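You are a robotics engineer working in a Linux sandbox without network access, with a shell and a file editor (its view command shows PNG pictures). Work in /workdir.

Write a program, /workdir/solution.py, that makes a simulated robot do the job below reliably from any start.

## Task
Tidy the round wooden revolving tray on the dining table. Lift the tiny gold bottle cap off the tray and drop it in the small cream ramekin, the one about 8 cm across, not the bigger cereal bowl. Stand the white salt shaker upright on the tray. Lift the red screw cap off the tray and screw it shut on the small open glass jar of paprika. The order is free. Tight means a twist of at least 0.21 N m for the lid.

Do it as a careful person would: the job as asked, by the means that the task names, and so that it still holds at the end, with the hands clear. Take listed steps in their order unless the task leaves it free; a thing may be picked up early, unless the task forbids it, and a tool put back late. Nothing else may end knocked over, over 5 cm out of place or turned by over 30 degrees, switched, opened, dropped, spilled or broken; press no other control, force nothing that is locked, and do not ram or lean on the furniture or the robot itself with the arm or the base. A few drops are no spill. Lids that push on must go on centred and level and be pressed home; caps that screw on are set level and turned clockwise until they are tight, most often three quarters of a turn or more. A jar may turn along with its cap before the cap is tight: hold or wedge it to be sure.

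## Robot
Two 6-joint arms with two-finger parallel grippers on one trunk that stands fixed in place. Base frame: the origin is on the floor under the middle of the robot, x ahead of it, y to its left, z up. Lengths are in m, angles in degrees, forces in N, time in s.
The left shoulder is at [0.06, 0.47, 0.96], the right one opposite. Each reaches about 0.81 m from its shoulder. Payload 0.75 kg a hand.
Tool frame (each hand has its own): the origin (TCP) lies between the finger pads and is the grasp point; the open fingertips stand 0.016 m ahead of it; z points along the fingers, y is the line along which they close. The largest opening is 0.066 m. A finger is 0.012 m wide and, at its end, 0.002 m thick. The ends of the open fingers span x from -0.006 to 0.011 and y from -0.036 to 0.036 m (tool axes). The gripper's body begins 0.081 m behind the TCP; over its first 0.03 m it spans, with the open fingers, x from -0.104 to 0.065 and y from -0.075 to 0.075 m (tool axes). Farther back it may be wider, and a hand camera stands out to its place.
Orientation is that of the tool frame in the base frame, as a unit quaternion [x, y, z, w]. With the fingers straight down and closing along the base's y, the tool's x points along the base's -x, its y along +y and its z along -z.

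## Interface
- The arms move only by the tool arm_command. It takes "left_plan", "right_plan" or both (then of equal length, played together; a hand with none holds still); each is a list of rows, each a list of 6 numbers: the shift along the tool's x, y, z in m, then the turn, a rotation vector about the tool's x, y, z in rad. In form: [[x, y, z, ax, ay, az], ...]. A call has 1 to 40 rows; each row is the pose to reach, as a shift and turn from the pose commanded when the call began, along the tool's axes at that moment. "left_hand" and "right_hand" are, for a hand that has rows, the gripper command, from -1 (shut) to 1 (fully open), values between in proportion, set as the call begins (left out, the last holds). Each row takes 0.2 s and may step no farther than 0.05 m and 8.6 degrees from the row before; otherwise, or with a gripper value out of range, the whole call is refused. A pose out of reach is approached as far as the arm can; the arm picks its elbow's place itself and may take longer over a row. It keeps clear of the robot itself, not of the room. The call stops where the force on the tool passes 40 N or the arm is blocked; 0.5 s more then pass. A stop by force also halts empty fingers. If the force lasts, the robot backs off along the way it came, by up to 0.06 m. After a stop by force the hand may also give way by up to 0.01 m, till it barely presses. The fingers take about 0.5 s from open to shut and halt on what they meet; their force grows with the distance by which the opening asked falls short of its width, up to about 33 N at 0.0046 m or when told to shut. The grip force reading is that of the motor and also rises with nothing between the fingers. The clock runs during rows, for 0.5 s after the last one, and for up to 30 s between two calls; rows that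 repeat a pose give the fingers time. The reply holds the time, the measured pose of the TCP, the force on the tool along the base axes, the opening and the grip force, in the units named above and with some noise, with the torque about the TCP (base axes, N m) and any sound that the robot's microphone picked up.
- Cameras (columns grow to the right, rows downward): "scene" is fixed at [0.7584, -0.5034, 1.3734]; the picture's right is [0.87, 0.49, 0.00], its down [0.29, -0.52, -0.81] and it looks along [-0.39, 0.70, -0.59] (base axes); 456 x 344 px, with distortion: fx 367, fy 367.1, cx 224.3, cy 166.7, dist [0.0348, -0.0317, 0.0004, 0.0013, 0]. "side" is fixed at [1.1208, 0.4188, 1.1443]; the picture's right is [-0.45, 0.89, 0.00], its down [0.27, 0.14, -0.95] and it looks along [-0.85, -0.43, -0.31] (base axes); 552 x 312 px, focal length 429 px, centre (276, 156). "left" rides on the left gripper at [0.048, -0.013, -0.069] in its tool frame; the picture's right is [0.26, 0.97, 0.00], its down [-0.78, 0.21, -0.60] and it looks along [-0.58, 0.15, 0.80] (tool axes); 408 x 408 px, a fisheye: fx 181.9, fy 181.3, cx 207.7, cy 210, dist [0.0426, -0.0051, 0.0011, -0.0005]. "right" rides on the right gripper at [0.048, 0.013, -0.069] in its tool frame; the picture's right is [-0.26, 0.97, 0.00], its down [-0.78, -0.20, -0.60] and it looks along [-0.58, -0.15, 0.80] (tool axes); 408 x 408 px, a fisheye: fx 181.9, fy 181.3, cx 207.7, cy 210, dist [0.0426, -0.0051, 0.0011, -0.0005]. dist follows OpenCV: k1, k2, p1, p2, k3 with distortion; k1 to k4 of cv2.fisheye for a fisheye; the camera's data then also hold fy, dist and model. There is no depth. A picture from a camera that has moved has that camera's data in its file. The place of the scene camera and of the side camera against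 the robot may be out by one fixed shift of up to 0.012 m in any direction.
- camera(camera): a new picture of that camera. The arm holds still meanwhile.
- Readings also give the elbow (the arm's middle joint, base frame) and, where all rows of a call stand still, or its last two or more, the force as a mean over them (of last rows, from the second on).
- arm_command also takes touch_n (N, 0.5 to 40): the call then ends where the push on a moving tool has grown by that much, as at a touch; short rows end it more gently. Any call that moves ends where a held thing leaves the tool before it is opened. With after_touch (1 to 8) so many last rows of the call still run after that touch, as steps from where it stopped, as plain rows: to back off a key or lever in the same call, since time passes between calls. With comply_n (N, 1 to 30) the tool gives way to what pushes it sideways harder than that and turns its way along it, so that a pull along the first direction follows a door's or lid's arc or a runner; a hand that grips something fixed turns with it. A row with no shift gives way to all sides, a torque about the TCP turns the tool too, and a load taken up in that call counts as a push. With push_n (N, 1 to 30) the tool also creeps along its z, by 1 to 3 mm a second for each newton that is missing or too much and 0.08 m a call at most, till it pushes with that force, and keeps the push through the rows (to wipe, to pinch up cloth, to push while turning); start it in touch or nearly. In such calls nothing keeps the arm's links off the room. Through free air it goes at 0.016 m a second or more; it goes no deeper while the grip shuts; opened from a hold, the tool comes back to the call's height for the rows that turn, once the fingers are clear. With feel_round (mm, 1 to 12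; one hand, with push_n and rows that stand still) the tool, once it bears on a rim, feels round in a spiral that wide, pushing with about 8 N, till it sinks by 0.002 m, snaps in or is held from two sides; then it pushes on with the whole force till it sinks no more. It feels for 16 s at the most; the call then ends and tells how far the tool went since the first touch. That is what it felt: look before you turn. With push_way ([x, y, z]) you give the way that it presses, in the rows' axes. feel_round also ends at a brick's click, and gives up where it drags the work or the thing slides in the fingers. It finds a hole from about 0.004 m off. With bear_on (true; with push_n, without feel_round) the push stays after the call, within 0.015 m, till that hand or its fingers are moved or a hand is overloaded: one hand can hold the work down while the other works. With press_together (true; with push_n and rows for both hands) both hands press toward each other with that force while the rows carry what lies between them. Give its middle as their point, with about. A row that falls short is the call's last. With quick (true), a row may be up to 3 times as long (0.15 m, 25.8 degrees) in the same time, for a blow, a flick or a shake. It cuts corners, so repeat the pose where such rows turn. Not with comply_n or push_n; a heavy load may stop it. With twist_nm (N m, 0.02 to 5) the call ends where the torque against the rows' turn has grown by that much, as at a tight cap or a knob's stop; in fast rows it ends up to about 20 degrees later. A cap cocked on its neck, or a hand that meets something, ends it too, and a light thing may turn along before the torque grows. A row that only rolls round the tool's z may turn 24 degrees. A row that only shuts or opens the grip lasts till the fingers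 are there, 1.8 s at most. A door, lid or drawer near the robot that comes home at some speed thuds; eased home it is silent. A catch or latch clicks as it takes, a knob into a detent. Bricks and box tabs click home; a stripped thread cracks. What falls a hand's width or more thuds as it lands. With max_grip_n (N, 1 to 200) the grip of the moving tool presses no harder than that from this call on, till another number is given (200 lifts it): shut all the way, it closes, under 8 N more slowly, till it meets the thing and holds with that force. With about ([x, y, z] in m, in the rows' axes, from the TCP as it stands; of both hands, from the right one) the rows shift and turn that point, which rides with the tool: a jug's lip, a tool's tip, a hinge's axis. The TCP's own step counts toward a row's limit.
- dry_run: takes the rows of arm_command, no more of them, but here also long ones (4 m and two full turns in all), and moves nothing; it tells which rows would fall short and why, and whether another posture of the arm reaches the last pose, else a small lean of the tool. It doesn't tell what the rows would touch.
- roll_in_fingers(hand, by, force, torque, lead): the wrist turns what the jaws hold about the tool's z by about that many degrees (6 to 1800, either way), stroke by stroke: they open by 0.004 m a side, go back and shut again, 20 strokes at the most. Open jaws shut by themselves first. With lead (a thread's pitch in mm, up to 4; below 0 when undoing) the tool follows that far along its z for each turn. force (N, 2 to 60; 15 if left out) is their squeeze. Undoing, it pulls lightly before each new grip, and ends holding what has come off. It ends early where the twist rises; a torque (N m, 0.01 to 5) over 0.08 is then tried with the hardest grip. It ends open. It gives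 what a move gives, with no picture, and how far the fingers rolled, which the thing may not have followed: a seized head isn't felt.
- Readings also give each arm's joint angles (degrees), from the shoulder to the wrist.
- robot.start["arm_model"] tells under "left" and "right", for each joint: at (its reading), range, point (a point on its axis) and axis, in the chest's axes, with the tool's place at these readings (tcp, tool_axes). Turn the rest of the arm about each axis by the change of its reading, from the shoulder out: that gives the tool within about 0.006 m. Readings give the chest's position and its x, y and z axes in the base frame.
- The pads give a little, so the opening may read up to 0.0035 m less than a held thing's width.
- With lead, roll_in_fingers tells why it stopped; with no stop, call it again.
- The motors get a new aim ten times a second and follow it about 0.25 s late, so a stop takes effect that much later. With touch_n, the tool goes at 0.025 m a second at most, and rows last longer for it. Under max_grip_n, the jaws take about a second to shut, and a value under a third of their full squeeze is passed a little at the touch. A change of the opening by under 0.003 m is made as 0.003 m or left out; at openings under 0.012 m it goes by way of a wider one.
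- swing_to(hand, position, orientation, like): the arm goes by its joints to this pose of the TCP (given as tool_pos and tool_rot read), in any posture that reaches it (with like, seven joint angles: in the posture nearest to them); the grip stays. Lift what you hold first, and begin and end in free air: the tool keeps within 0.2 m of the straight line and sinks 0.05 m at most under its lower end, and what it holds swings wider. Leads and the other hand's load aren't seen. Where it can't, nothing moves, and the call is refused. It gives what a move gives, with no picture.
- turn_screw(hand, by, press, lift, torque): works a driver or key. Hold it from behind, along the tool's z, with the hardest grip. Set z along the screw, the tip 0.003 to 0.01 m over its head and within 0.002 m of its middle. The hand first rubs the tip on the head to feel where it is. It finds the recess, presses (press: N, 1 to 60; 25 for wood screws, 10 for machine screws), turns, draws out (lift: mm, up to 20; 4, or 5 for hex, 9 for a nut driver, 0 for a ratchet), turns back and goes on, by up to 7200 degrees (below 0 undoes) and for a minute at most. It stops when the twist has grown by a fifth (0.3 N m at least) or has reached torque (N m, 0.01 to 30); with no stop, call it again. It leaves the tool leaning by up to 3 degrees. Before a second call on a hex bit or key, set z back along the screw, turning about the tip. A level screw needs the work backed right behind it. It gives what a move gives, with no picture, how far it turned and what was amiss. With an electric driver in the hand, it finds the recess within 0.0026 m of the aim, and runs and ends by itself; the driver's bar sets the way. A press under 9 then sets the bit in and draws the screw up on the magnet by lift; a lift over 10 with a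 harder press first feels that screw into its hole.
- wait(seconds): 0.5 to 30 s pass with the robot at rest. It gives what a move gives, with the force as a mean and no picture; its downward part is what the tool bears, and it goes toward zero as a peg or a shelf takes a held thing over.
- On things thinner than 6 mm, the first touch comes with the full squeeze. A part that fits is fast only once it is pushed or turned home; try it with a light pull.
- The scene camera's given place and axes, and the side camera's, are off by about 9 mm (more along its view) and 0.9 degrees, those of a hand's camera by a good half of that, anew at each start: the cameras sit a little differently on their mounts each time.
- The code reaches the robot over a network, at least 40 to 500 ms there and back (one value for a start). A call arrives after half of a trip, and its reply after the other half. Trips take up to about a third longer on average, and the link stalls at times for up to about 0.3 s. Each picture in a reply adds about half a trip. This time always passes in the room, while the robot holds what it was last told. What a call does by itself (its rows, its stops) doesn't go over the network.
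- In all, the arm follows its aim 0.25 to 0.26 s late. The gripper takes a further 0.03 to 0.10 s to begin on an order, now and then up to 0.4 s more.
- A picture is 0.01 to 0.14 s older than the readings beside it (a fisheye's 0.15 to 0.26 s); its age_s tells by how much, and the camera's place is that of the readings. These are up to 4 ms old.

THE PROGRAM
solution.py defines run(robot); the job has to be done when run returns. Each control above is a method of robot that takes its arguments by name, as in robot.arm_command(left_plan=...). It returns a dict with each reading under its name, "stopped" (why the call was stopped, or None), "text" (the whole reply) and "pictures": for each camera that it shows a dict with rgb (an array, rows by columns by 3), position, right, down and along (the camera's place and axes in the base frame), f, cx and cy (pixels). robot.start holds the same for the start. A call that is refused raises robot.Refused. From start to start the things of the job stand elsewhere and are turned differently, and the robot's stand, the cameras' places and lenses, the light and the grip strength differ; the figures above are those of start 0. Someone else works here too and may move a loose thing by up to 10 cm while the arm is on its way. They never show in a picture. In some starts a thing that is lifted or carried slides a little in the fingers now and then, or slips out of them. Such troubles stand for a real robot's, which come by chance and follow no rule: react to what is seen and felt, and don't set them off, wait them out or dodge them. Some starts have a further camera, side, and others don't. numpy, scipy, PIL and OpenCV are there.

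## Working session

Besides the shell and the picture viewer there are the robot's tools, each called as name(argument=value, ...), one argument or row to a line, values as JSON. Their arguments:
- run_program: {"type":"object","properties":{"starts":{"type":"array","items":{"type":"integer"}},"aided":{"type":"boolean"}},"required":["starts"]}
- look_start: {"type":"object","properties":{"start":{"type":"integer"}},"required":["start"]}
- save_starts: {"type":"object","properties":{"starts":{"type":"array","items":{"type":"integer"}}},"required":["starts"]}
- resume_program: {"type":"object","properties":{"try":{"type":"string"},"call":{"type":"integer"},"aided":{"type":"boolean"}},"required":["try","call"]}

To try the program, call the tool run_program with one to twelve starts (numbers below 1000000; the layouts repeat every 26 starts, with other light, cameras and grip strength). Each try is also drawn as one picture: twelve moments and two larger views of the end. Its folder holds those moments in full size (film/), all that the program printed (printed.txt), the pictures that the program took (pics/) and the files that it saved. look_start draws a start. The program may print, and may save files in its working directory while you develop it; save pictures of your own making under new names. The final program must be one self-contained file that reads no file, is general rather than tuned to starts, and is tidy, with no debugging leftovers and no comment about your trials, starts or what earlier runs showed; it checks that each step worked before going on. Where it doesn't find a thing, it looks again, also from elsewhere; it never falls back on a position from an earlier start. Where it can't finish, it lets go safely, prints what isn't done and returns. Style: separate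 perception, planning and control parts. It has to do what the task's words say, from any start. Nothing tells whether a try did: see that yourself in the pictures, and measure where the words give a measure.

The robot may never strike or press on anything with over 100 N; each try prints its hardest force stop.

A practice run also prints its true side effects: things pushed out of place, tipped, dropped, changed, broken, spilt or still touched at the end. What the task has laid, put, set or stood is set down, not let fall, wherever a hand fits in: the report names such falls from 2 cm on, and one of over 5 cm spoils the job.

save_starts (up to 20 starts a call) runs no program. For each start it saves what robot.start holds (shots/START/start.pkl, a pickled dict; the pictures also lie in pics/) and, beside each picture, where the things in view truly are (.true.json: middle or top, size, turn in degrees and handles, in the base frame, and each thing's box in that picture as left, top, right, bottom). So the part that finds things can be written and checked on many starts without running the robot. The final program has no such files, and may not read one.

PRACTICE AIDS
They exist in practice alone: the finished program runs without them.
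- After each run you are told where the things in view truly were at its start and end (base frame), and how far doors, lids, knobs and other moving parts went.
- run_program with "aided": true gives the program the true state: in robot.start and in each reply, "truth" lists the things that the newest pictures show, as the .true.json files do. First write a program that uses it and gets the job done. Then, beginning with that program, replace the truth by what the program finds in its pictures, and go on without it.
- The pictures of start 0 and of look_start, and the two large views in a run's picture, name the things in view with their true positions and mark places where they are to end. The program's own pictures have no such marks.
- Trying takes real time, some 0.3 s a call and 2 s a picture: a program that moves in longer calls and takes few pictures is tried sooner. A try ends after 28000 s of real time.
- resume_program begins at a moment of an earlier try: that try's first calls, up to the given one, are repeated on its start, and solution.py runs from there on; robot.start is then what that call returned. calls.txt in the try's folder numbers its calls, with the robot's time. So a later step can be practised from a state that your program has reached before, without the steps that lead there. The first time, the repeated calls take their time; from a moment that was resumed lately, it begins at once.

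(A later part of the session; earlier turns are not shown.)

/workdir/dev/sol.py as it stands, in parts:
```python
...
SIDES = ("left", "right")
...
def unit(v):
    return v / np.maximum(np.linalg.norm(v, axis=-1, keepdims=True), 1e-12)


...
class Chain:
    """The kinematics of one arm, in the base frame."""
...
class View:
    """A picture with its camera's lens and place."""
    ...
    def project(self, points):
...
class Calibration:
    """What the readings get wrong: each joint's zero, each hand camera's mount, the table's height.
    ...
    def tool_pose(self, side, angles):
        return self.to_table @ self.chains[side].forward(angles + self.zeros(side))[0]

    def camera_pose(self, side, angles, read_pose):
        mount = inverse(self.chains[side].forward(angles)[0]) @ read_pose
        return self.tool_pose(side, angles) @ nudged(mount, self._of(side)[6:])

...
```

```bash
cd /workdir; cat dev/src/e_plan.py dev/src/f_ctrl.py
```

```text
# ======================================================================================
# Planning
# ======================================================================================

def heading(arm, point):
    """The direction from the arm's shoulder to a point, seen from above."""
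    return np.arctan2(*(np.asarray(point)[:2] - arm.shoulder[:2])[::-1])


def hand_pose(arm, point, tilt=0.0, roll=0.0, lean=0.0):
    """The tool at point, fingers down, tilted away from the shoulder, leant aside and rolled."""
    rotation = turn(heading(arm, point) * UP) @ turn([lean, 0, 0]) @ turn([0, np.pi - tilt, 0]) @ turn(roll * UP)
    return make_pose(point, rotation)


def wrist(arm, pose):
    return pose[:3, 3] - arm.chain.hand_length * pose[:3, 2]


def line(start, end, step):
    """Poses from start to end along a straight line, at most step apart."""
    whole = between(start, end)
    count = int(max(np.linalg.norm(whole[:3]) / step, np.linalg.norm(whole[3:]) / (7.5 * DEG))) + 1
    return [nudged(start, whole * (k + 1) / count) for k in range(count)]


def arc(arm, start, end):
    """Poses from start to end along an arc round the shoulder, which keeps the way within reach."""
    ends = []
    for pose in (start, end):
        place = wrist(arm, pose)
        ends.append(swivel(arm.shoulder, -heading(arm, place) * UP) @ make_pose(place, pose[:3, :3]))
    first, sweep = heading(arm, wrist(arm, start)), heading(arm, wrist(arm, end)) - heading(arm, wrist(arm, start))
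    step = between(*ends)
    radius = max(np.linalg.norm((pose[:3, 3] - arm.shoulder)[:2]) for pose in (start, end))
    length = np.hypot(np.linalg.norm(step[:3]), sweep * radius)
    count = int(max(length / arm.ROW_SHIFT, np.linalg.norm(step[3:] + sweep * UP) / arm.ROW_TURN)) + 1
    to_tool = make_pose(arm.chain.hand_length * UP)
    return [swivel(arm.shoulder, (first + sweep * t) * UP) @ nudged(ends[0], step * t) @ to_tool
            for t in np.arange(1, count + 1) / count]


# Where the left hand takes its first pictures: x, y, z, tilt, roll, lean. The right hand mirrors it.
SURVEY = ((0.30, 0.28, 0.27, 0, 0, 0), (0.34, 0.16, 0.22, 0, 50, 0), (0.42, 0.17, 0.26, -12, -35, 0),
          (0.53, 0.24, 0.24, 0, 15, 0), (0.58, 0.30, 0.27, 12, 80, 0), (0.52, 0.38, 0.30, 0, 35, -18),
          (0.42, 0.34, 0.33, -20, -20, 12), (0.31, 0.40, 0.30, 0, 70, 0), (0.31, 0.47, 0.33, 0, 0, 0))


def survey_pose(arm, stop):
    x, y, z, tilt, roll, lean = stop
    mirror = 1 if arm.side == "left" else -1
    return hand_pose(arm, np.array([x, mirror * y, z]), tilt * DEG, mirror * roll * DEG, mirror * lean * DEG)


# ======================================================================================
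# Control
# ======================================================================================

class Friction:
    """How far a joint's command must lie beyond its angle: a sag, and a lag along the way it moves.

    Both are learnt, joint by joint, from where moves in free air end.
    """

    SAG = np.array([0.0, -1.2, -0.2, 0.0, -0.1, 0.0]) * DEG
    LAG = np.array([0.12, 1.05, 0.35, 0.15, 0.18, 0.18]) * DEG

    def __init__(self):
        self.state = np.c_[self.SAG, self.LAG]
        self.doubt = np.array([np.diag([(0.5 * DEG) ** 2, (0.25 * lag) ** 2]) for lag in self.LAG])
        self.way = np.zeros(6)

    def head(self, step):
        """Notes a step of the joints; gives the way in which each now bears, from -1 to 1."""
        self.way = np.clip(self.way + step / (0.08 * DEG), -1, 1)
        return self.way

    def offset(self, way):
        return self.state[:, 0] + self.state[:, 1] * way

    def unsettle(self, sag, lag=0.0):
        self.doubt[:, 0, 0] += sag ** 2
        self.doubt[:, 1, 1] += lag ** 2

    def learn(self, shortfall, travel):
        self.unsettle((0.04 + travel) * self.LAG + 0.02 * DEG, (0.02 + 0.4 * travel) * self.LAG)
        for joint in np.flatnonzero(np.abs(self.way) == 1):
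            slope, doubt = np.array([1.0, self.way[joint]]), self.doubt[joint]
            gain = doubt @ slope / (slope @ doubt @ slope + ((0.08 + travel) * DEG) ** 2)
            self.state[joint] += gain * np.clip(shortfall[joint], -2 * self.LAG[joint], 2 * self.LAG[joint])
            doubt -= np.outer(gain, slope @ doubt)
        self.state[:, 1] = np.clip(self.state[:, 1], 0.4 * self.LAG, 2 * self.LAG)


class Arm:
    """One arm, spoken to in true poses."""

    FULL_GAP = 0.066
    ROW_SHIFT, ROW_TURN = 0.04, 8 * DEG

    def __init__(self, rig, side):
        self.rig, self.side = rig, side
        self.chain = rig.calibration.chains[side]
        self.friction = Friction()
        self.aim = self._read_pose()    # the pose last commanded, as the motors reckon it

    def _reading(self, name):
        return np.array(self.rig.readings[f"{self.side}_{name}"], float)

    def _read_pose(self):
        return make_pose(self._reading("tool_pos"), Rotation.from_quat(self._reading("tool_rot")).as_matrix())

    @property
    def angles(self):
        return self.chain.blend(self._read_pose(), self._reading("joint angles")[self.chain.index] * DEG)

    @property
    def pose(self):
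        return self.rig.calibration.tool_pose(self.side, self.angles)

    @property
    def shoulder(self):
        return carry(self.rig.calibration.to_table, self.chain.shoulder)

    @property
    def gap(self):
        return float(self._reading("finger_gap"))

    @property
    def force(self):
        return self._reading("force")

    @property
    def twist(self):
        """The torque on the tool against a clockwise roll."""
        return float(-self._reading("torque") @ self.pose[:3, 2])

    def resume(self):
        """Takes the command up again from where a stop has left the arm."""
        self.aim = self._read_pose()
        self.friction.unsettle(0.3 * Friction.LAG)

    def angles_for(self, pose, near):
        zeros = self.rig.calibration.zeros(self.side)
        return self.chain.solve(inverse(self.rig.calibration.to_table) @ pose, near + zeros) - zeros

    def swing(self, pose):
        """Goes to pose joint by joint with the elbow bent upward, also out of a full stretch."""
        angles = self.angles_for(pose, np.r_[self.angles[0], 0, 90 * DEG, 0, 90 * DEG, 0])
        self.aim, like = self.chain.forward(angles)[0], np.zeros(7)
        like[self.chain.index] = angles / DEG
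        self.rig.readings.update(self.rig.robot.swing_to(
            hand=self.side, position=self.aim[:3, 3].tolist(), like=like.tolist(),
            orientation=Rotation.from_matrix(self.aim[:3, :3]).as_quat().tolist()))

    def commands(self, poses):
        """The motor poses that bring the tool through the poses, and the joint angles at the end."""
        friction, path = self.friction, [self.angles]
        for pose in poses:
            path.append(self.angles_for(pose, path[-1]))
        before = friction.way
        angles = [path[0] + friction.offset((before + friction.head(path[1] - path[0])) / 2)]
        angles += [end + friction.offset(friction.head(end - start)) for start, end in zip(path, path[1:])]
        return self._spaced([self.chain.forward(row)[0] for row in angles + angles[-1:]]), path[-1]

    def _spaced(self, commands):
        """The commands with more in between, so that no row is too long."""
        result, last = [], self.aim
        for command in commands:
            step = between(last, command)
            count = int(max(np.linalg.norm(step[:3]) / 0.049, np.linalg.norm(step[3:]) / (8.5 * DEG))) + 1
            result += [nudged(last, step * (k + 1) / count) for k in range(count)]
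            last = command
        return result

    def rows(self, commands):
        steps = [inverse(self.aim) @ command for command in commands]
        return [np.r_[step[:3, 3], rotvec_of(step[:3, :3])].tolist() for step in steps]

    def follow(self, poses, **options):
        """Goes through the poses; gives the reason why it was stopped, if it was."""
        return self.rig.move({self: poses}, **options)

    def go(self, pose, step=0.02, **options):
        """Goes straight to pose."""
        return self.follow(line(self.pose, pose, step), **options)

    def settle(self, pose, within=0.001, tries=4):
        """Corrects the command until the tool truly stands at pose, in free air."""
        for _ in range(tries):
            error = between(self.pose, pose)
            if np.linalg.norm(error[:3] * (1, 1, 0.5)) < within and np.linalg.norm(error[3:]) < 10 * within:
                return
            self.go(pose)

    def grip(self, gap, **options):
        """Opens or shuts the fingers to gap while the arm stands."""
        options[f"{self.side}_hand"] = float(np.clip(2 * gap / self.FULL_GAP - 1, -1, 1))
        self.rig.play({self: [self.aim] * 2}, **options)

    def look(self):
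        view = self.rig.picture(self.side)
        view.pose = self.rig.calibration.camera_pose(self.side, self.angles, view.pose)
        return view


class Rig:
    """The robot: its readings, its calibration and its two arms."""

    CHUNK = 40

    def __init__(self, robot):
        self.robot = robot
        self.readings = dict(robot.start)
        chest = np.array(robot.start["chest position"])
        self.calibration = Calibration({side: Chain(robot.start["arm_model"][side], chest) for side in SIDES})
        self.arms = {side: Arm(self, side) for side in SIDES}

    def picture(self, camera):
        return View(self.robot.camera(camera=camera)["pictures"][camera])

    def move(self, paths, free=True, **options):
        """Takes arms along their paths together; free tells that they will touch nothing."""
        starts = {arm: arm.pose for arm in paths}
        plans = {arm: arm.commands(poses) for arm, poses in paths.items()}
        stop = self.play({arm: plan[0] for arm, plan in plans.items()}, **options)
        for arm, (_, angles) in plans.items():
            if free and not stop:
                arm.friction.learn(angles - arm.angles, np.linalg.norm(between(starts[arm], arm.pose)[:3]))
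        return stop

    def play(self, commands, **options):
        """Plays lists of motor poses, one for each arm that is to move; gives the reason for a stop."""
        count = max(map(len, commands.values()))
        commands = {arm: poses + poses[-1:] * (count - len(poses)) for arm, poses in commands.items()}
        for first in range(0, count, self.CHUNK):
            parts = {arm: poses[first:first + self.CHUNK] for arm, poses in commands.items()}
            plans = {f"{arm.side}_plan": arm.rows(part) for arm, part in parts.items()}
            reply = self.robot.arm_command(**plans, **options)
            self.readings.update(reply)
            stop = reply["stopped"] or next((key for key in reply if "out of reach" in key), None)
            for arm, part in parts.items():
                arm.aim = part[-1]
                if stop:
                    arm.resume()
            if stop:
                return stop
        return None
```

```bash
cd /workdir; cat dev/exp.py dev/rec.py dev/mont.py; cat solution.py
```

```text
import sys,time,pickle,os
from sol import *
from rec import Rec
np.set_printoptions(precision=2,suppress=True,linewidth=200)
def tilt_for(arm,p):
    for t in range(0,75,3):
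        if np.linalg.norm(wrist(arm,hand_pose(arm,p,t*DEG))-arm.shoulder)<0.585: return t*DEG
def survey(rig):
    shots=[]
    for a in rig.arms.values():
        if a.angles[2]<30*DEG: a.swing(survey_pose(a,SURVEY[0]))
    for stop in SURVEY:
        rig.move({a:arc(a,a.pose,survey_pose(a,stop)) for a in rig.arms.values()})
        for s,a in rig.arms.items(): shots.append((s,a.angles,rig.picture(s)))
    t=time.time(); n=rig.calibration.fit(shots); v=rig.calibration.values
    print('calib',n,round(time.time()-t,1),'call',len(rig.robot.log)-1,'table',v[-1]*1000)
    for k in (0,12): print(v[k:k+6]/DEG,v[k+6:k+9]*1000,v[k+9:k+12]/DEG)
    return shots
def red_blob(view,c,z):
    g=np.arange(-0.04,0.04,0.0005); G=np.stack(list(np.meshgrid(g+c[0],g+c[1]))+[np.full((len(g),)*2,z)],-1)
    uv=view.project(G).astype(np.float32); im=cv2.remap(view.rgb,uv[...,0],uv[...,1],1); h=cv2.cvtColor(im,cv2.COLOR_RGB2HSV)
    m=((h[...,0]<6)|(h[...,0]>170))&(h[...,1]>50); return G[m].mean(0)
def tp(robot,n): return np.array(robot.truth[n]['centre'])-[0,0,0.75]
def go(a,P): a.follow(arc(a,a.pose,P))
def show(tag,a):
    r=a.rig.readings; T=a.rig.robot.truth; s=a.side
    print(f'{len(a.rig.robot.log)-1:3d} {tag}',r['time'],'tcp',a.pose[:3,3]*1000,'ax',a.pose[:2,2]/DEG,'q6 %.0f'%(a.angles[5]/DEG),'F',r[s+'_force'],'T',r[s+'_torque'],'gap',r[s+'_finger_gap'],r[s+'_grasp_force'],
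      '\n         ',*[f"{n} {T[n]['centre']} y{T[n]['yaw']:.0f} t{T[n]['tilt']}" for n in ('lid','spice jar')],[l for l in r['text'].split('\n') if not l.startswith(('left_','right_','time','chest')) and 'allow a turn' not in l])
def resumed(robot,run):
    D=pickle.load(open(f'/workdir/runs/{run}/log.pkl','rb')); st=dict(D['log'][0][2]); 
    robot=Rec(robot); new=robot.start; 
    for n,kw,r in D['log']:
        if r.get('time',0)>new.get('time',1e9)+1e-6: break
        st.update(r); robot.seen(r)
    st.update(new); st['arm_model']=D['log'][0][2]['arm_model']; st['chest position']=D['log'][0][2]['chest position']; robot.start=st; robot.seen(new); robot.log=[('start',{},st)]
    rig=Rig(robot); rig.calibration.values=D['values']; return robot,rig,D
import pickle
class Rec:
    """dev only: logs every call and reply"""
    def __init__(s,robot): s.r=robot; s.start=robot.start; s.Refused=robot.Refused; s.log=[('start',{},robot.start)]; s.truth={}; s.seen(robot.start); s.verbose=False
    def seen(s,r):
        for t in r.get('truth') or []: s.truth[t['name']]=t
    def __getattr__(s,n):
        f=getattr(s.r,n)
        def g(**kw):
            r=f(**kw); s.log.append((n,kw,r)); s.seen(r)
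            if r.get('stopped') or any('reach' in k for k in r): print('   [call %d] %s %s'%(len(s.log)-1,r.get('stopped'),[(k,v) for k,v in r.items() if 'reach' in k]))
            return r
        return g
    def save(s,**kw): pickle.dump(dict(log=s.log,**kw),open('log.pkl','wb'))
import sys, cv2, numpy as np, os
out=sys.argv[1]; nc=int(sys.argv[2]); sc=float(sys.argv[3]); fs=sys.argv[4:]
ims=[]
for f in fs:
    im=cv2.imread(f)
    if sc!=1: im=cv2.resize(im,None,fx=sc,fy=sc,interpolation=cv2.INTER_CUBIC if sc>1 else cv2.INTER_AREA)
    cv2.putText(im,os.path.basename(f)[:-4],(3,14),0,0.5,(0,255,0),1); ims.append(im)
H=max(i.shape[0] for i in ims); W=max(i.shape[1] for i in ims)
nr=(len(ims)+nc-1)//nc
o=np.zeros((H*nr,W*nc,3),np.uint8)
for k,i in enumerate(ims): o[k//nc*H:k//nc*H+i.shape[0],k%nc*W:k%nc*W+i.shape[1]]=i
cv2.imwrite(out,o)
import sys,time,copy; sys.path.insert(0,'/workdir/dev')
from exp import *
def run(robot):
    robot=Rec(robot); rig=Rig(robot); shots=[]; views=[]
    try:
        shots=survey(rig); T=robot.truth; T0=copy.deepcopy(T); cur=None
        for name,hs in (('spice jar',((0.19,0),(0.14,0.045))),('ramekin',((0.13,0),)),('lid',((0.13,0),(0.075,0))),('bottle cap',((0.13,0),(0.07,0))),('salt shaker',((0.19,0),(0.125,0)))):
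            c=np.array(T[name]['centre']); a=min(rig.arms.values(),key=lambda a:np.linalg.norm((a.shoulder-c)[:2]))
            if cur is not None and cur is not a: cur.follow(arc(cur,cur.pose,survey_pose(cur,SURVEY[-1])))
            cur=a; c=np.array(T[name]['centre']); u=np.r_[unit((c-a.shoulder)[:2]),0]
            pose=lambda h,o: hand_pose(a,np.r_[c[:2],h]+o*u,tilt_for(a,np.r_[c[:2],h]+o*u))
            a.follow(arc(a,a.pose,pose(0.19,0)))
            for h,o in hs:
                if h!=0.19: a.go(pose(h,o))
                v=a.look(); views.append((name,a.side,a.pose,v,copy.deepcopy(T)))
            a.go(pose(0.19,0))
        print('friction',[(a.friction.state.T/DEG) for a in rig.arms.values()])
    finally:
        robot.save(shots=[(s,q,v.__dict__) for s,q,v in shots],values=rig.calibration.values,truth0=T0,views=[(n,s,p,v.__dict__,t) for n,s,p,v,t in views])
```

```bash
cd /workdir; cat > dev/ds.py <<'E'
import pickle,glob,sys,numpy as np,cv2
sys.path.insert(0,'/workdir/dev')
from sol import *
np.set_printoptions(precision=2,suppress=True,linewidth=200)
def mk(d):
    v=View.__new__(View); v.__dict__.update(d); return v
def load(run):
    D=pickle.load(open(f'/workdir/runs/{run}/log.pkl','rb')); st=D['log'][0][2]
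    chest=np.array(st['chest position']); cal=Calibration({s:Chain(st['arm_model'][s],chest) for s in SIDES}); cal.values=D['values']
    sv=[]
    for s,q,d in D['shots']:
        v=mk(dict(d)); v.pose=cal.camera_pose(s,q,v.pose); v.side=s; v.tool=cal.tool_pose(s,q); sv.append(v)
    cu=[]
    for n,s,p,d,t in D.get('views',[]):
        v=mk(d); v.side=s; v.tool=p; v.name=n; v.truth=t; cu.append(v)
    return dict(cal=cal,survey=sv,close=cu,truth=D.get('truth0'),start=st,D=D)
RUNS=sorted(r.split('/')[-1] for r in glob.glob('/workdir/runs/018_*') if '.' not in r.split('/')[-1])
E
python3 - <<'E'
import sys; sys.path.insert(0,'/workdir/dev')
from ds import *
print(RUNS)
for r in RUNS[:2]:
    d=load(r)
    ims=[v.rgb[...,::-1] for v in d['close']]
    o=np.vstack([np.hstack(ims[i:i+3]) for i in (0,3,6)])
    cv2.imwrite(f'/tmp/cu_{r}.png',o)
for n,t in d['truth'].items(): print(n,t)
E
```

```text
['018_start52', '018_start53', '018_start54', '018_start57', '018_start62', '018_start65', '018_start69', '018_start7', '018_start71', '018_start74']
bottle cap {'name': 'bottle cap', 'centre': [0.479, -0.226, 0.78], 'size': [0.029, 0.029, 0.006], 'yaw': 80.0, 'tilt': 0, 'foot_top_z': [0.777, 0.783]}
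ramekin {'name': 'ramekin', 'centre': [0.593, 0.075, 0.77], 'size': [0.084, 0.08, 0.041], 'yaw': -78.0, 'tilt': 0, 'foot_top_z': [0.75, 0.791]}
salt shaker {'name': 'salt shaker', 'centre': [0.425, -0.412, 0.791], 'size': [0.042, 0.042, 0.082], 'yaw': -17.0, 'tilt': 0, 'foot_top_z': [0.75, 0.832]}
middle of the revolving tray {'name': 'middle of the revolving tray', 'top': [0.45, -0.194, 0.777], 'size': [0.2, 0.2], 'yaw': 0.0}
spice jar {'name': 'spice jar', 'centre': [0.318, 0.059, 0.8], 'size': [0.043, 0.043, 0.1], 'yaw': 132.0, 'tilt': 0, 'foot_top_z': [0.75, 0.85]}
lid {'name': 'lid', 'centre': [0.4, -0.124, 0.786], 'size': [0.039, 0.039, 0.018], 'yaw': 0.0, 'tilt': 0, 'foot_top_z': [0.777, 0.795]}
revolving tray top {'name': 'revolving tray top', 'centre': [0.45, -0.194, 0.772], 'handles': [[0.615, -0.194, 0.786]], 'moves': 'turns', 'axis': [0.0, 0.0, 1.0], 'pivot': [0.45, -0.194, 0.77], 'now': -0.0, 'shut_open': [0.0, 360.0]}
sugar tin lid {'name': 'sugar tin lid', 'centre': [0.7, -0.484, 0.831], 'size': [0.103, 0.102, 0.034], 'yaw': 0.0, 'tilt': 0, 'foot_top_z': [0.814, 0.848], 'handles': [[0.7, -0.484, 0.844]]}
sugar tin {'name': 'sugar tin', 'centre': [0.7, -0.484, 0.787], 'size': [0.096, 0.096, 0.075], 'yaw': 0.0, 'tilt': 0, 'foot_top_z': [0.75, 0.825]}
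mug {'name': 'mug', 'centre': [0.413, -0.696, 0.796], 'size': [0.117, 0.08, 0.092], 'yaw': -160.0, 'tilt': 0, 'foot_top_z': [0.75, 0.842], 'handles': [[0.365, -0.714, 0.802]]}
pepper shaker {'name': 'pepper shaker', 'centre': [0.7, -0.604, 0.791], 'size': [0.042, 0.042, 0.082], 'yaw': 0.0, 'tilt': 0, 'foot_top_z': [0.75, 0.832]}
blue dish cloth {'name': 'blue dish cloth', 'centre': [0.749, -0.129, 0.751], 'corners': [[0.899, 0.023, 0.752], [0.595, 0.015, 0.751], [0.609, -0.287, 0.751], [0.913, -0.279, 0.751]], 'top_z': 0.752, 'own_corners': [[0.913, -0.279, 0.751], [0.899, 0.023, 0.752], [0.595, 0.015, 0.751], [0.609, -0.287, 0.751]], 'lies_open': 1.0}
bottle of hot sauce {'name': 'bottle of hot sauce', 'centre': [0.7, -0.704, 0.825], 'size': [0.042, 0.042, 0.15], 'yaw': 0.0, 'tilt': 0, 'foot_top_z': [0.75, 0.9]}
```

View /tmp/cu_018_start52.png

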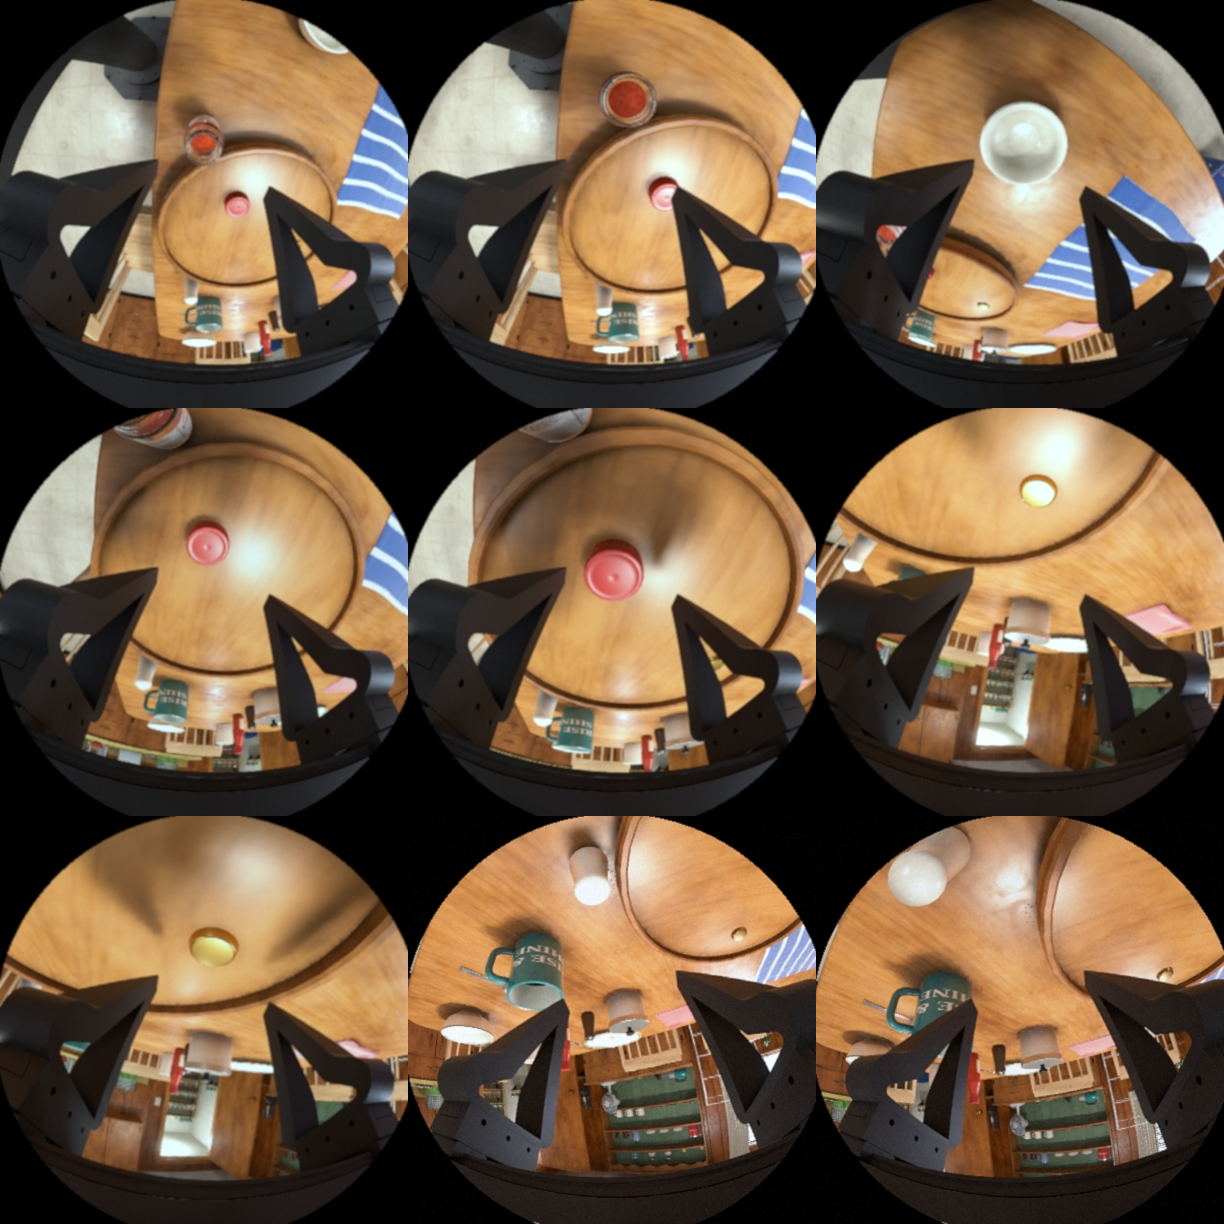

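View /tmp/cu_018_start53.png

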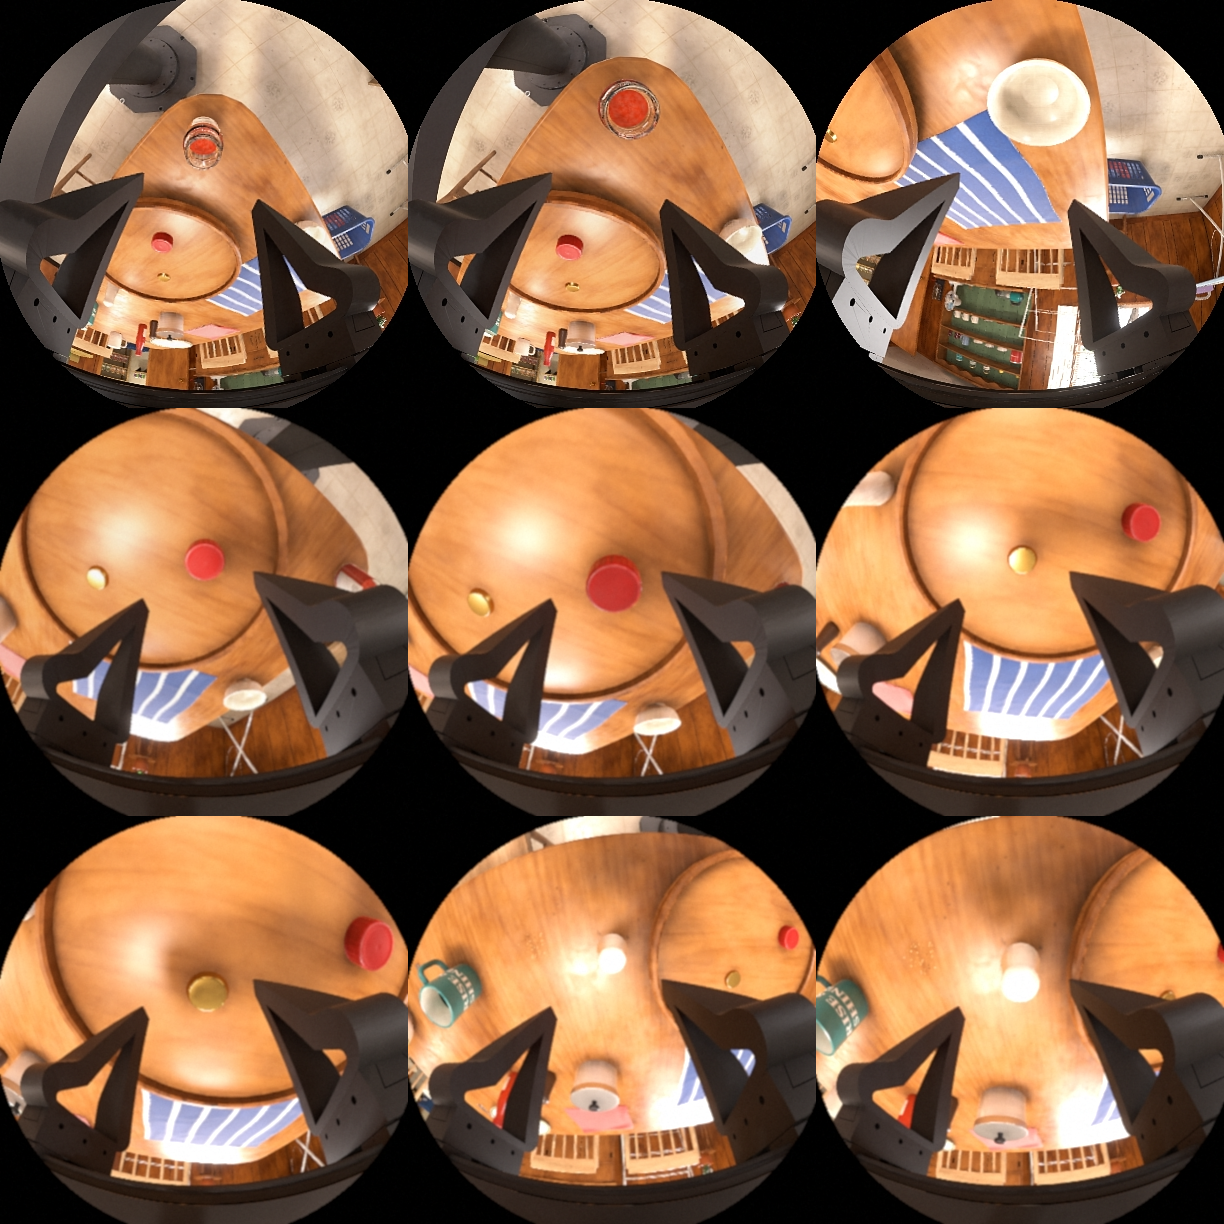

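```bash
cd /workdir; python3 - <<'E'
import sys; sys.path.insert(0,'/workdir/dev')
from ds import *
rows=[]
for r in RUNS:
    d=load(r); row=[]
    for v in d['close']:
        t=v.truth[v.name]; c=np.array(t['centre'])-[0,0,0.75]
        uv=v.project(c); S=48
        crop=cv2.getRectSubPix(v.rgb,(2*S,2*S),tuple(map(float,uv)))
        row.append(cv2.resize(crop,(144,144),interpolation=cv2.INTER_CUBIC)[...,::-1])
    rows.append(np.hstack(row))
cv2.imwrite('/tmp/crops.png',np.vstack(rows))
d=load(RUNS[1])
ims=[cv2.resize(v.rgb[...,::-1],(272,272),interpolation=cv2.INTER_AREA) for v in d['survey']]
ims=ims[0::2]+ims[1::2]+[np.zeros_like(ims[0])]*2
cv2.imwrite('/tmp/sv.png',np.vstack([np.hstack(ims[i:i+5]) for i in range(0,20,5)]))
E
```

```text
(no output)
```

View /tmp/crops.png

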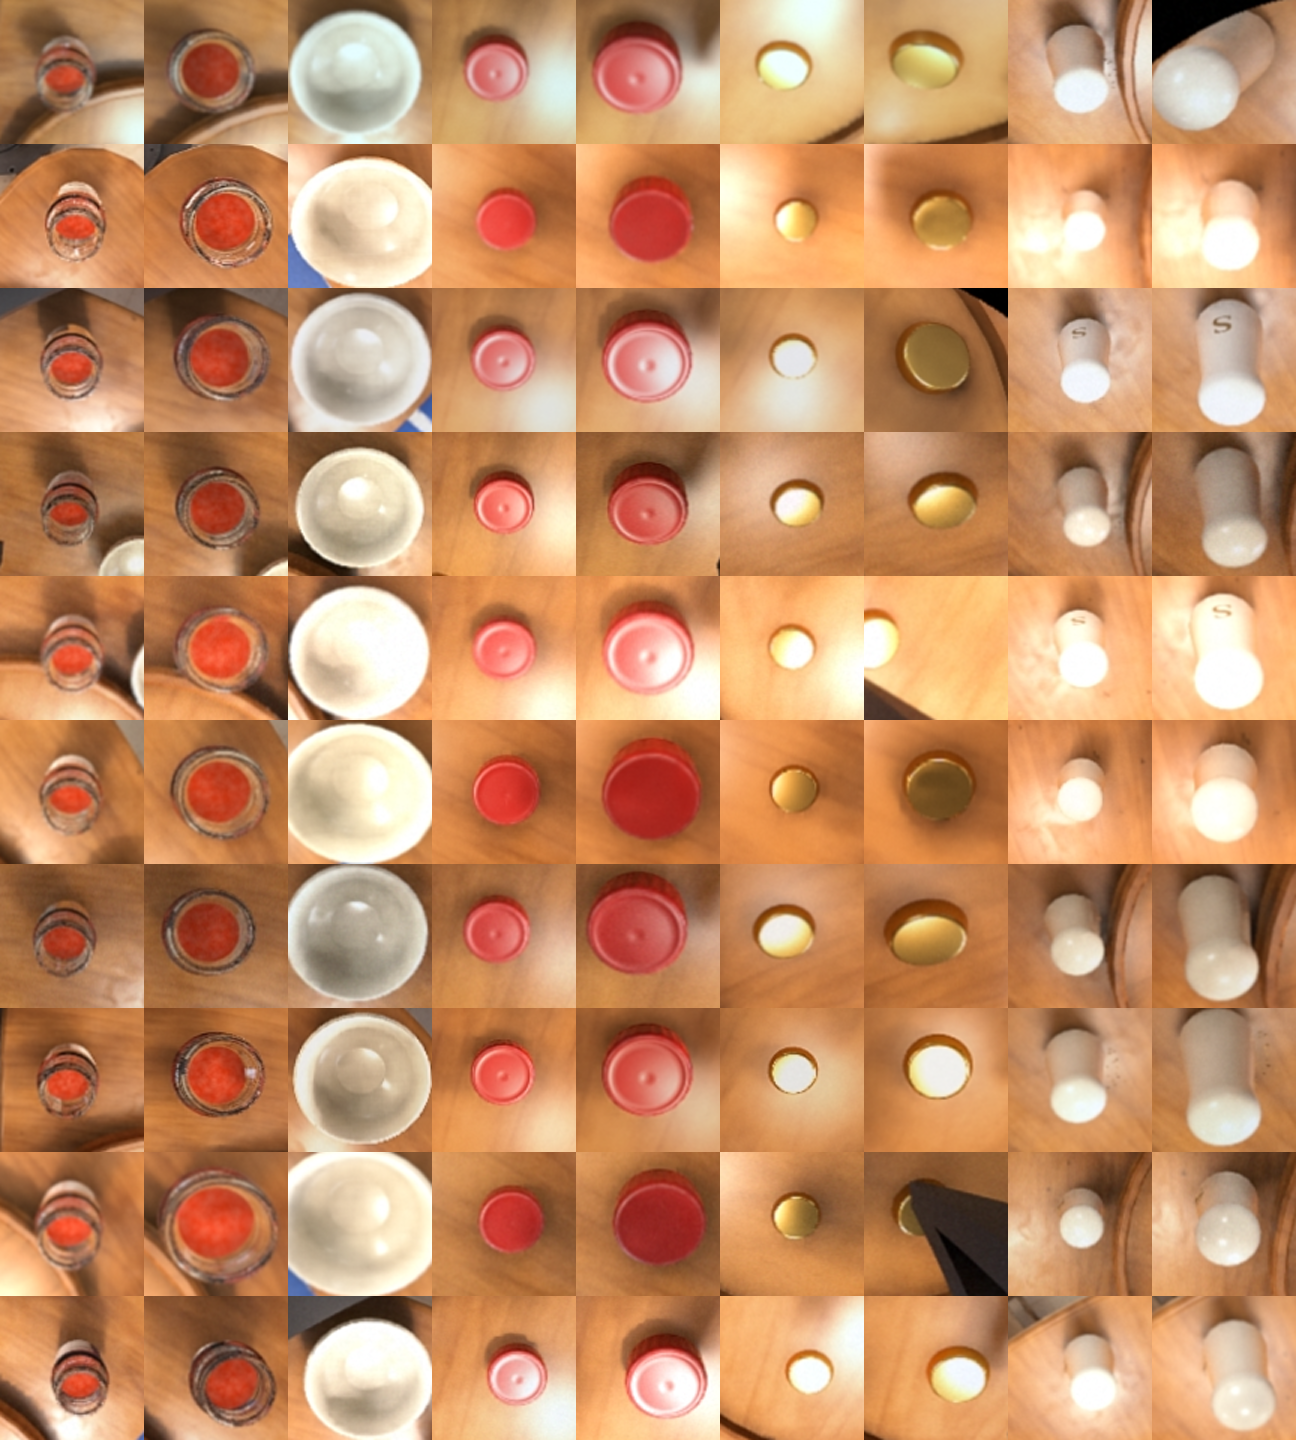

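View /tmp/sv.png

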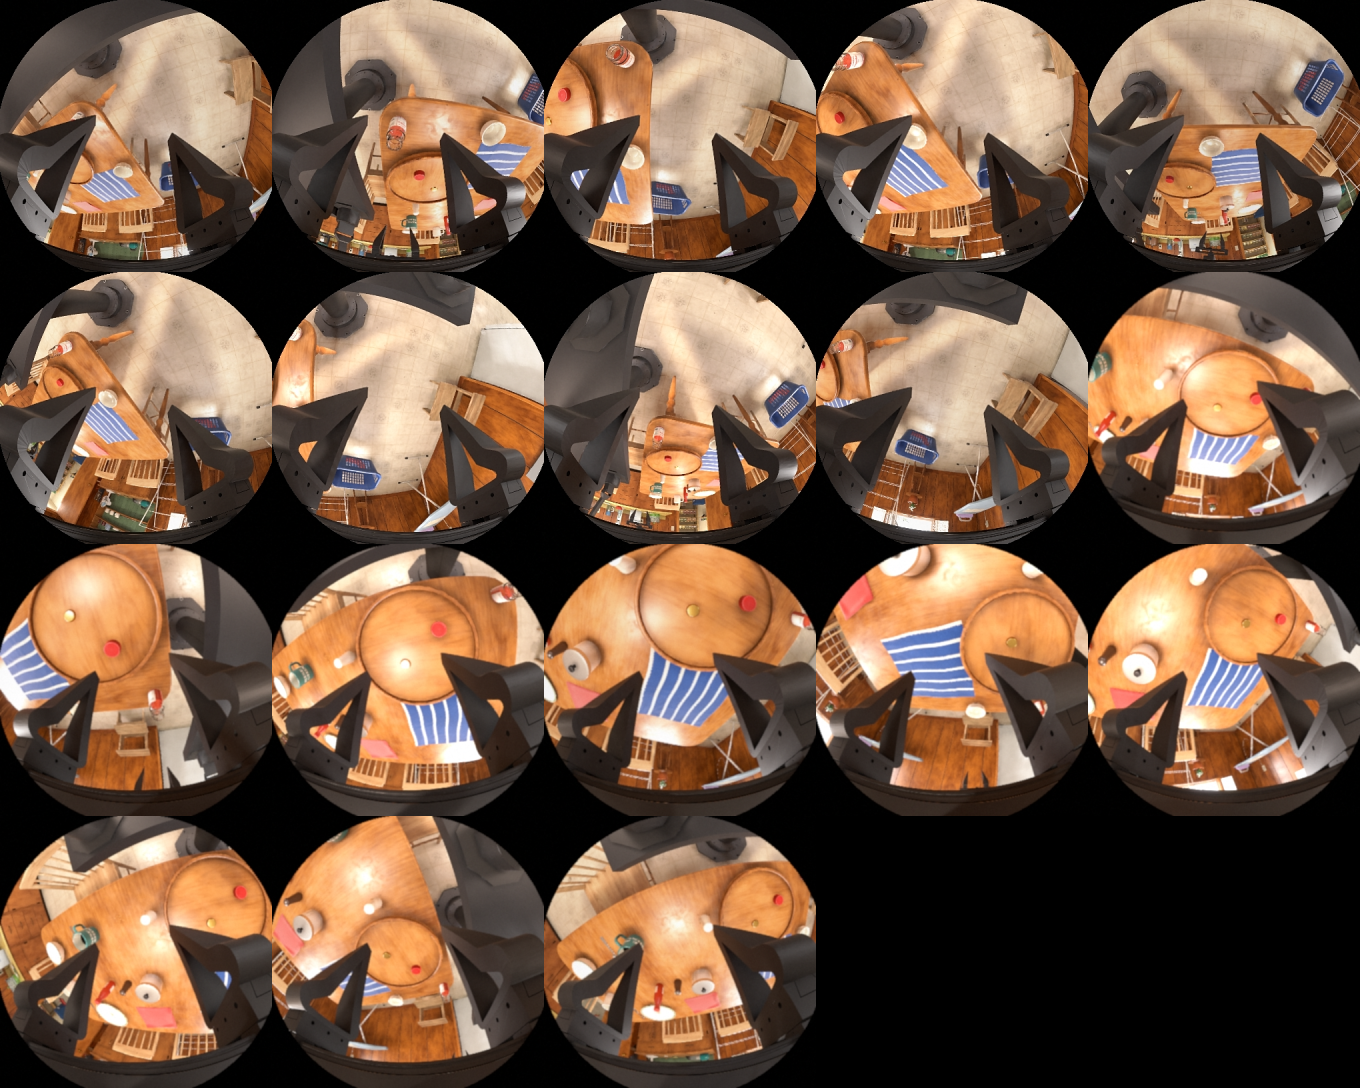

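```bash
cd /workdir; cat > /tmp/o1.py <<'E'
import sys; sys.path.insert(0,'/workdir/dev')
from ds import *
import time
def masks(views):
    for s in SIDES:
        vs=[v for v in views if v.side==s]
        st=np.array([cv2.GaussianBlur(v.rgb,(0,0),1.5).max(2) for v in vs])
        dark=(np.median(st,0)<75).astype(np.uint8)
        dark=cv2.morphologyEx(dark,cv2.MORPH_OPEN,np.ones((3,3),np.uint8))
        dark=cv2.dilate(dark,np.ones((7,7),np.uint8))
        for v in vs: v.free=1-dark
def ortho(views,z,step=0.002):
    X,Y=np.meshgrid(np.arange(0.9,0.15,-step),np.arange(0.5,-0.75,-step),indexing='ij'); G=np.stack([X,Y,np.full_like(X,z)],-1)
    ims=[];ws=[]
    for v in views:
        uv=v.project(G).astype(np.float32); d=v.eye-G; r=np.linalg.norm(d,axis=-1); steep=d[...,2]/r
        im=cv2.remap(v.rgb,uv[...,0],uv[...,1],1).astype(np.float32); fr=cv2.remap(v.free,uv[...,0],uv[...,1],0)
        ims.append(im); ws.append(fr*(steep>0.5)*(steep/r)**2*(im.max(-1)>50))
    ims=np.array(ims); ws=np.array(ws)
    return (ims*ws[...,None]).sum(0)/(ws.sum(0)[...,None]+1e-9),(ws>0).sum(0)
out=[];mk_=[]
for r in RUNS:
    d=load(r); masks(d['survey']); t=time.time(); a,n=ortho(d['survey'],0.04); out.append(a[...,::-1].astype(np.uint8)); mk_.append(d['survey'][0].rgb[...,::-1]//2+d['survey'][0].free[...,None]*100)
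print(time.time()-t)
cv2.imwrite('/tmp/or.png',np.vstack([np.hstack(out[i:i+2]) for i in range(0,8,2)]))
cv2.imwrite('/tmp/mk.png',cv2.resize(np.vstack([np.hstack(mk_[i:i+5]) for i in (0,5)]),None,fx=.6,fy=.6))
E
python3 /tmp/o1.py
```

```text
0.6785299777984619
```

View /tmp/or.png

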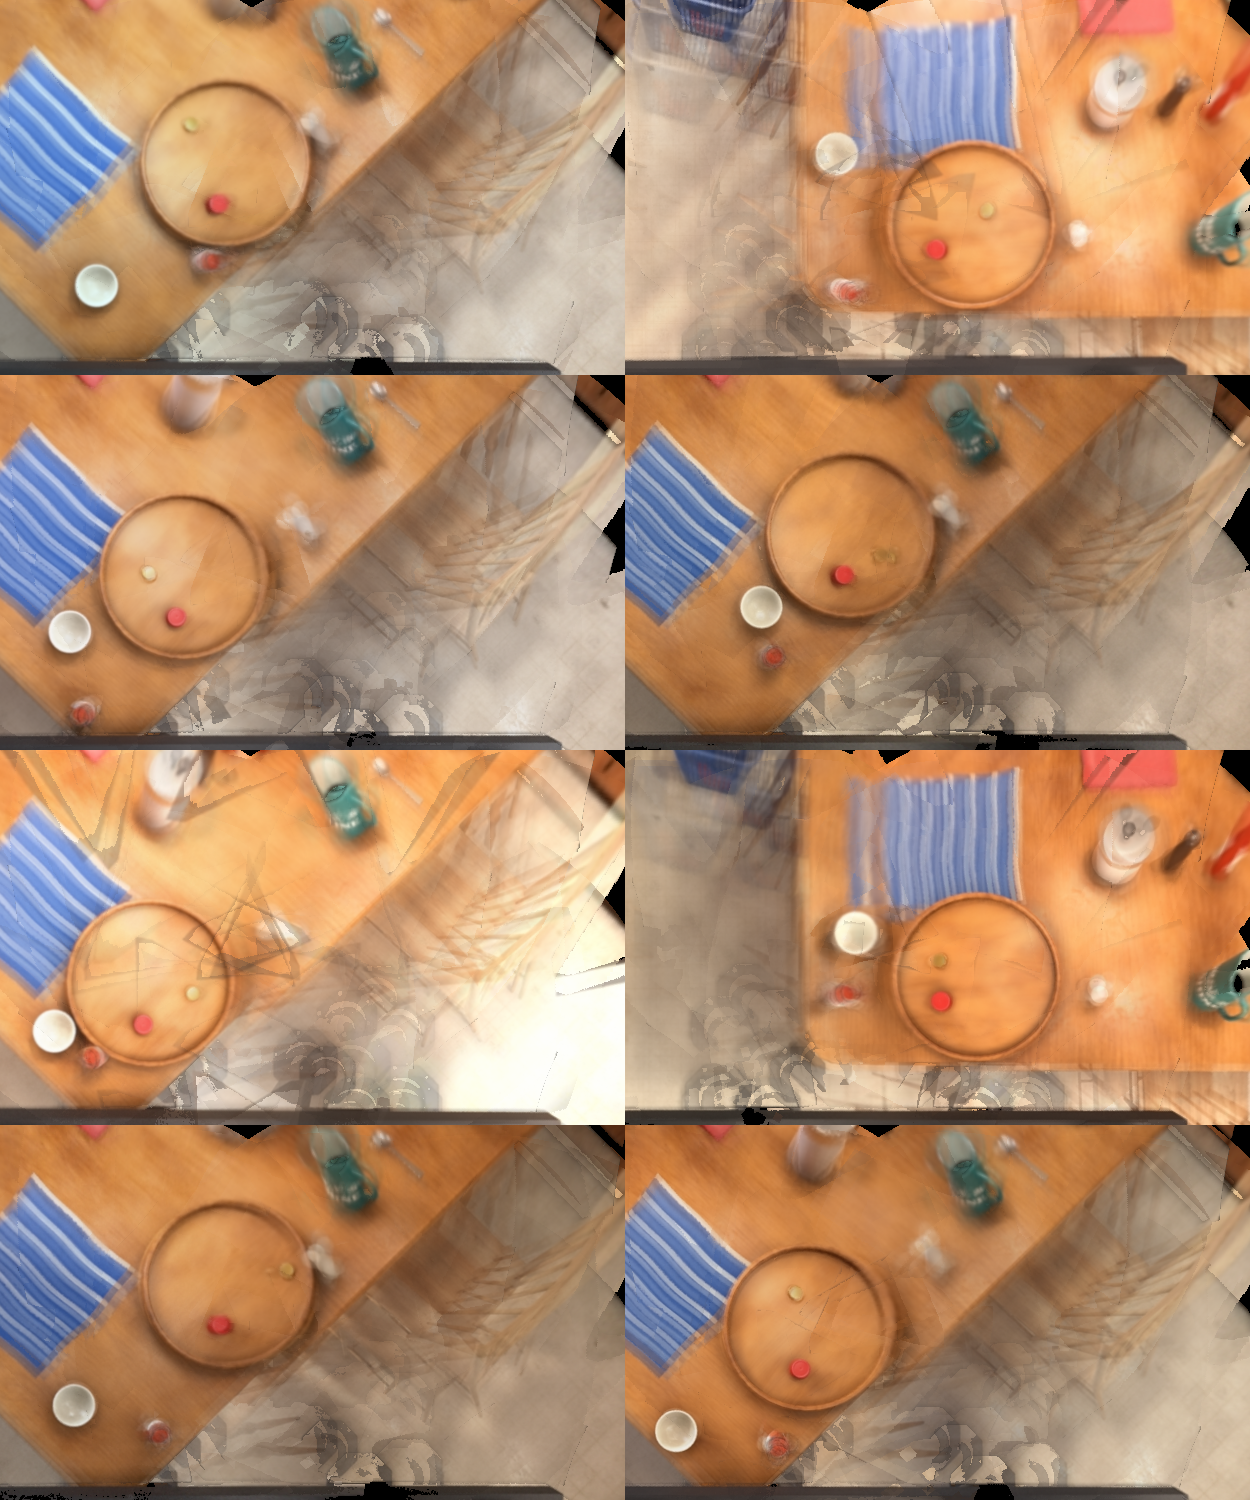

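View /tmp/mk.png

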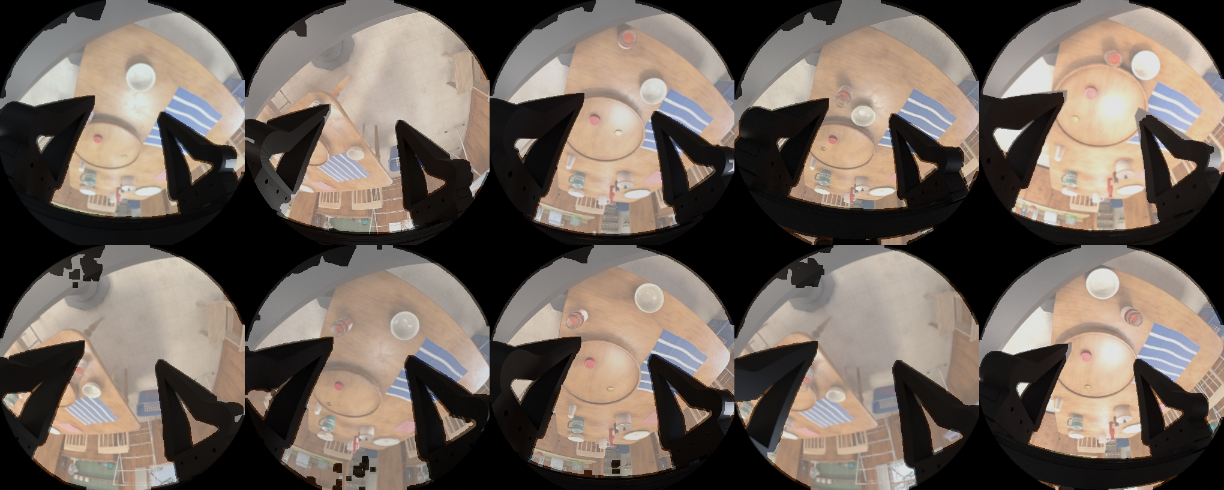

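```bash
cd /workdir; cat > /tmp/p1.py <<'E'
import sys; sys.path.insert(0,'/workdir/dev')
from ds import *
def virt(v,c,half=0.06,n=360):
    """virtual pinhole view toward c, up = z"""
    d=c-v.eye; r=np.linalg.norm(d); d/=r; x=unit(np.cross(d,UP)); y=np.cross(d,x)
    g=np.linspace(-half,half,n); G=c+g[None,:,None]*x+g[:,None,None]*y
    uv=v.project(G).astype(np.float32); im=cv2.remap(v.rgb,uv[...,0],uv[...,1],cv2.INTER_CUBIC)
    def pr(P):
        q=P-v.eye; q=q*(r/(q@d))[...,None]; return (np.stack([q@x,q@y],-1)/half+1)*(n-1)/2
    return np.ascontiguousarray(im[...,::-1]),pr,np.degrees(np.arccos(-d[2])),r
if __name__=='__main__':
  prof={'salt shaker':[(0.002,.021),(0.02,.0205),(0.035,.018),(0.05,.0165),(0.06,.018),(0.068,.019),(0.076,.014),(0.081,.005)],'spice jar':[(0.003,.0215),(0.075,.0215),(0.086,.017),(0.1,.017)]}
  rows=[]
  for name in prof:
    c_=[]
    for r in RUNS:
        d=load(r)
        for v in d['survey']+d['close']:
            t=getattr(v,'truth',d['truth']).get(name) or d['truth'][name]; c=np.array(t['centre'])-[0,0,0.75]
            im,pr,ang,dist=virt(v,c,n=300)
            if (im.max(2)<50).mean()<0.02 and ang>45: c_.append((dist/np.sin(ang*DEG)**2,im,pr,ang,c,r))
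    c_.sort(key=lambda a:a[0]); a=[];b=[]
    for _,im,pr,ang,c,r in c_[:5]:
        cv2.putText(im,'%.0f %s'%(ang,r[9:]),(3,14),0,.5,(0,255,0)); a.append(im.copy())
        for z,rr in prof[name]:
            t=np.linspace(0,2*np.pi,40); P=np.c_[c[0]+rr*np.cos(t),c[1]+rr*np.sin(t),np.full(40,z)]
            cv2.polylines(im,[(pr(P)*16).astype(np.int32)],True,(0,255,0),1,cv2.LINE_AA,4)
        b.append(im)
    rows+=[np.hstack(a),np.hstack(b)]
  cv2.imwrite('/tmp/pf.png',np.vstack(rows))
E
python3 /tmp/p1.py; ls runs | tr '\n' ' '
```

```text
003_start9 004_start9 005_start1 005_start28 005_start7 006_start22 007_start6 007_start7 008_start8 009_start8 010_start8 011_start8 012_start8 013_start8 014_start8 015_start8 016_start8 017_start8 018_start52 018_start53 018_start54 018_start57 018_start62 018_start65 018_start69 018_start7 018_start71 018_start74 
```

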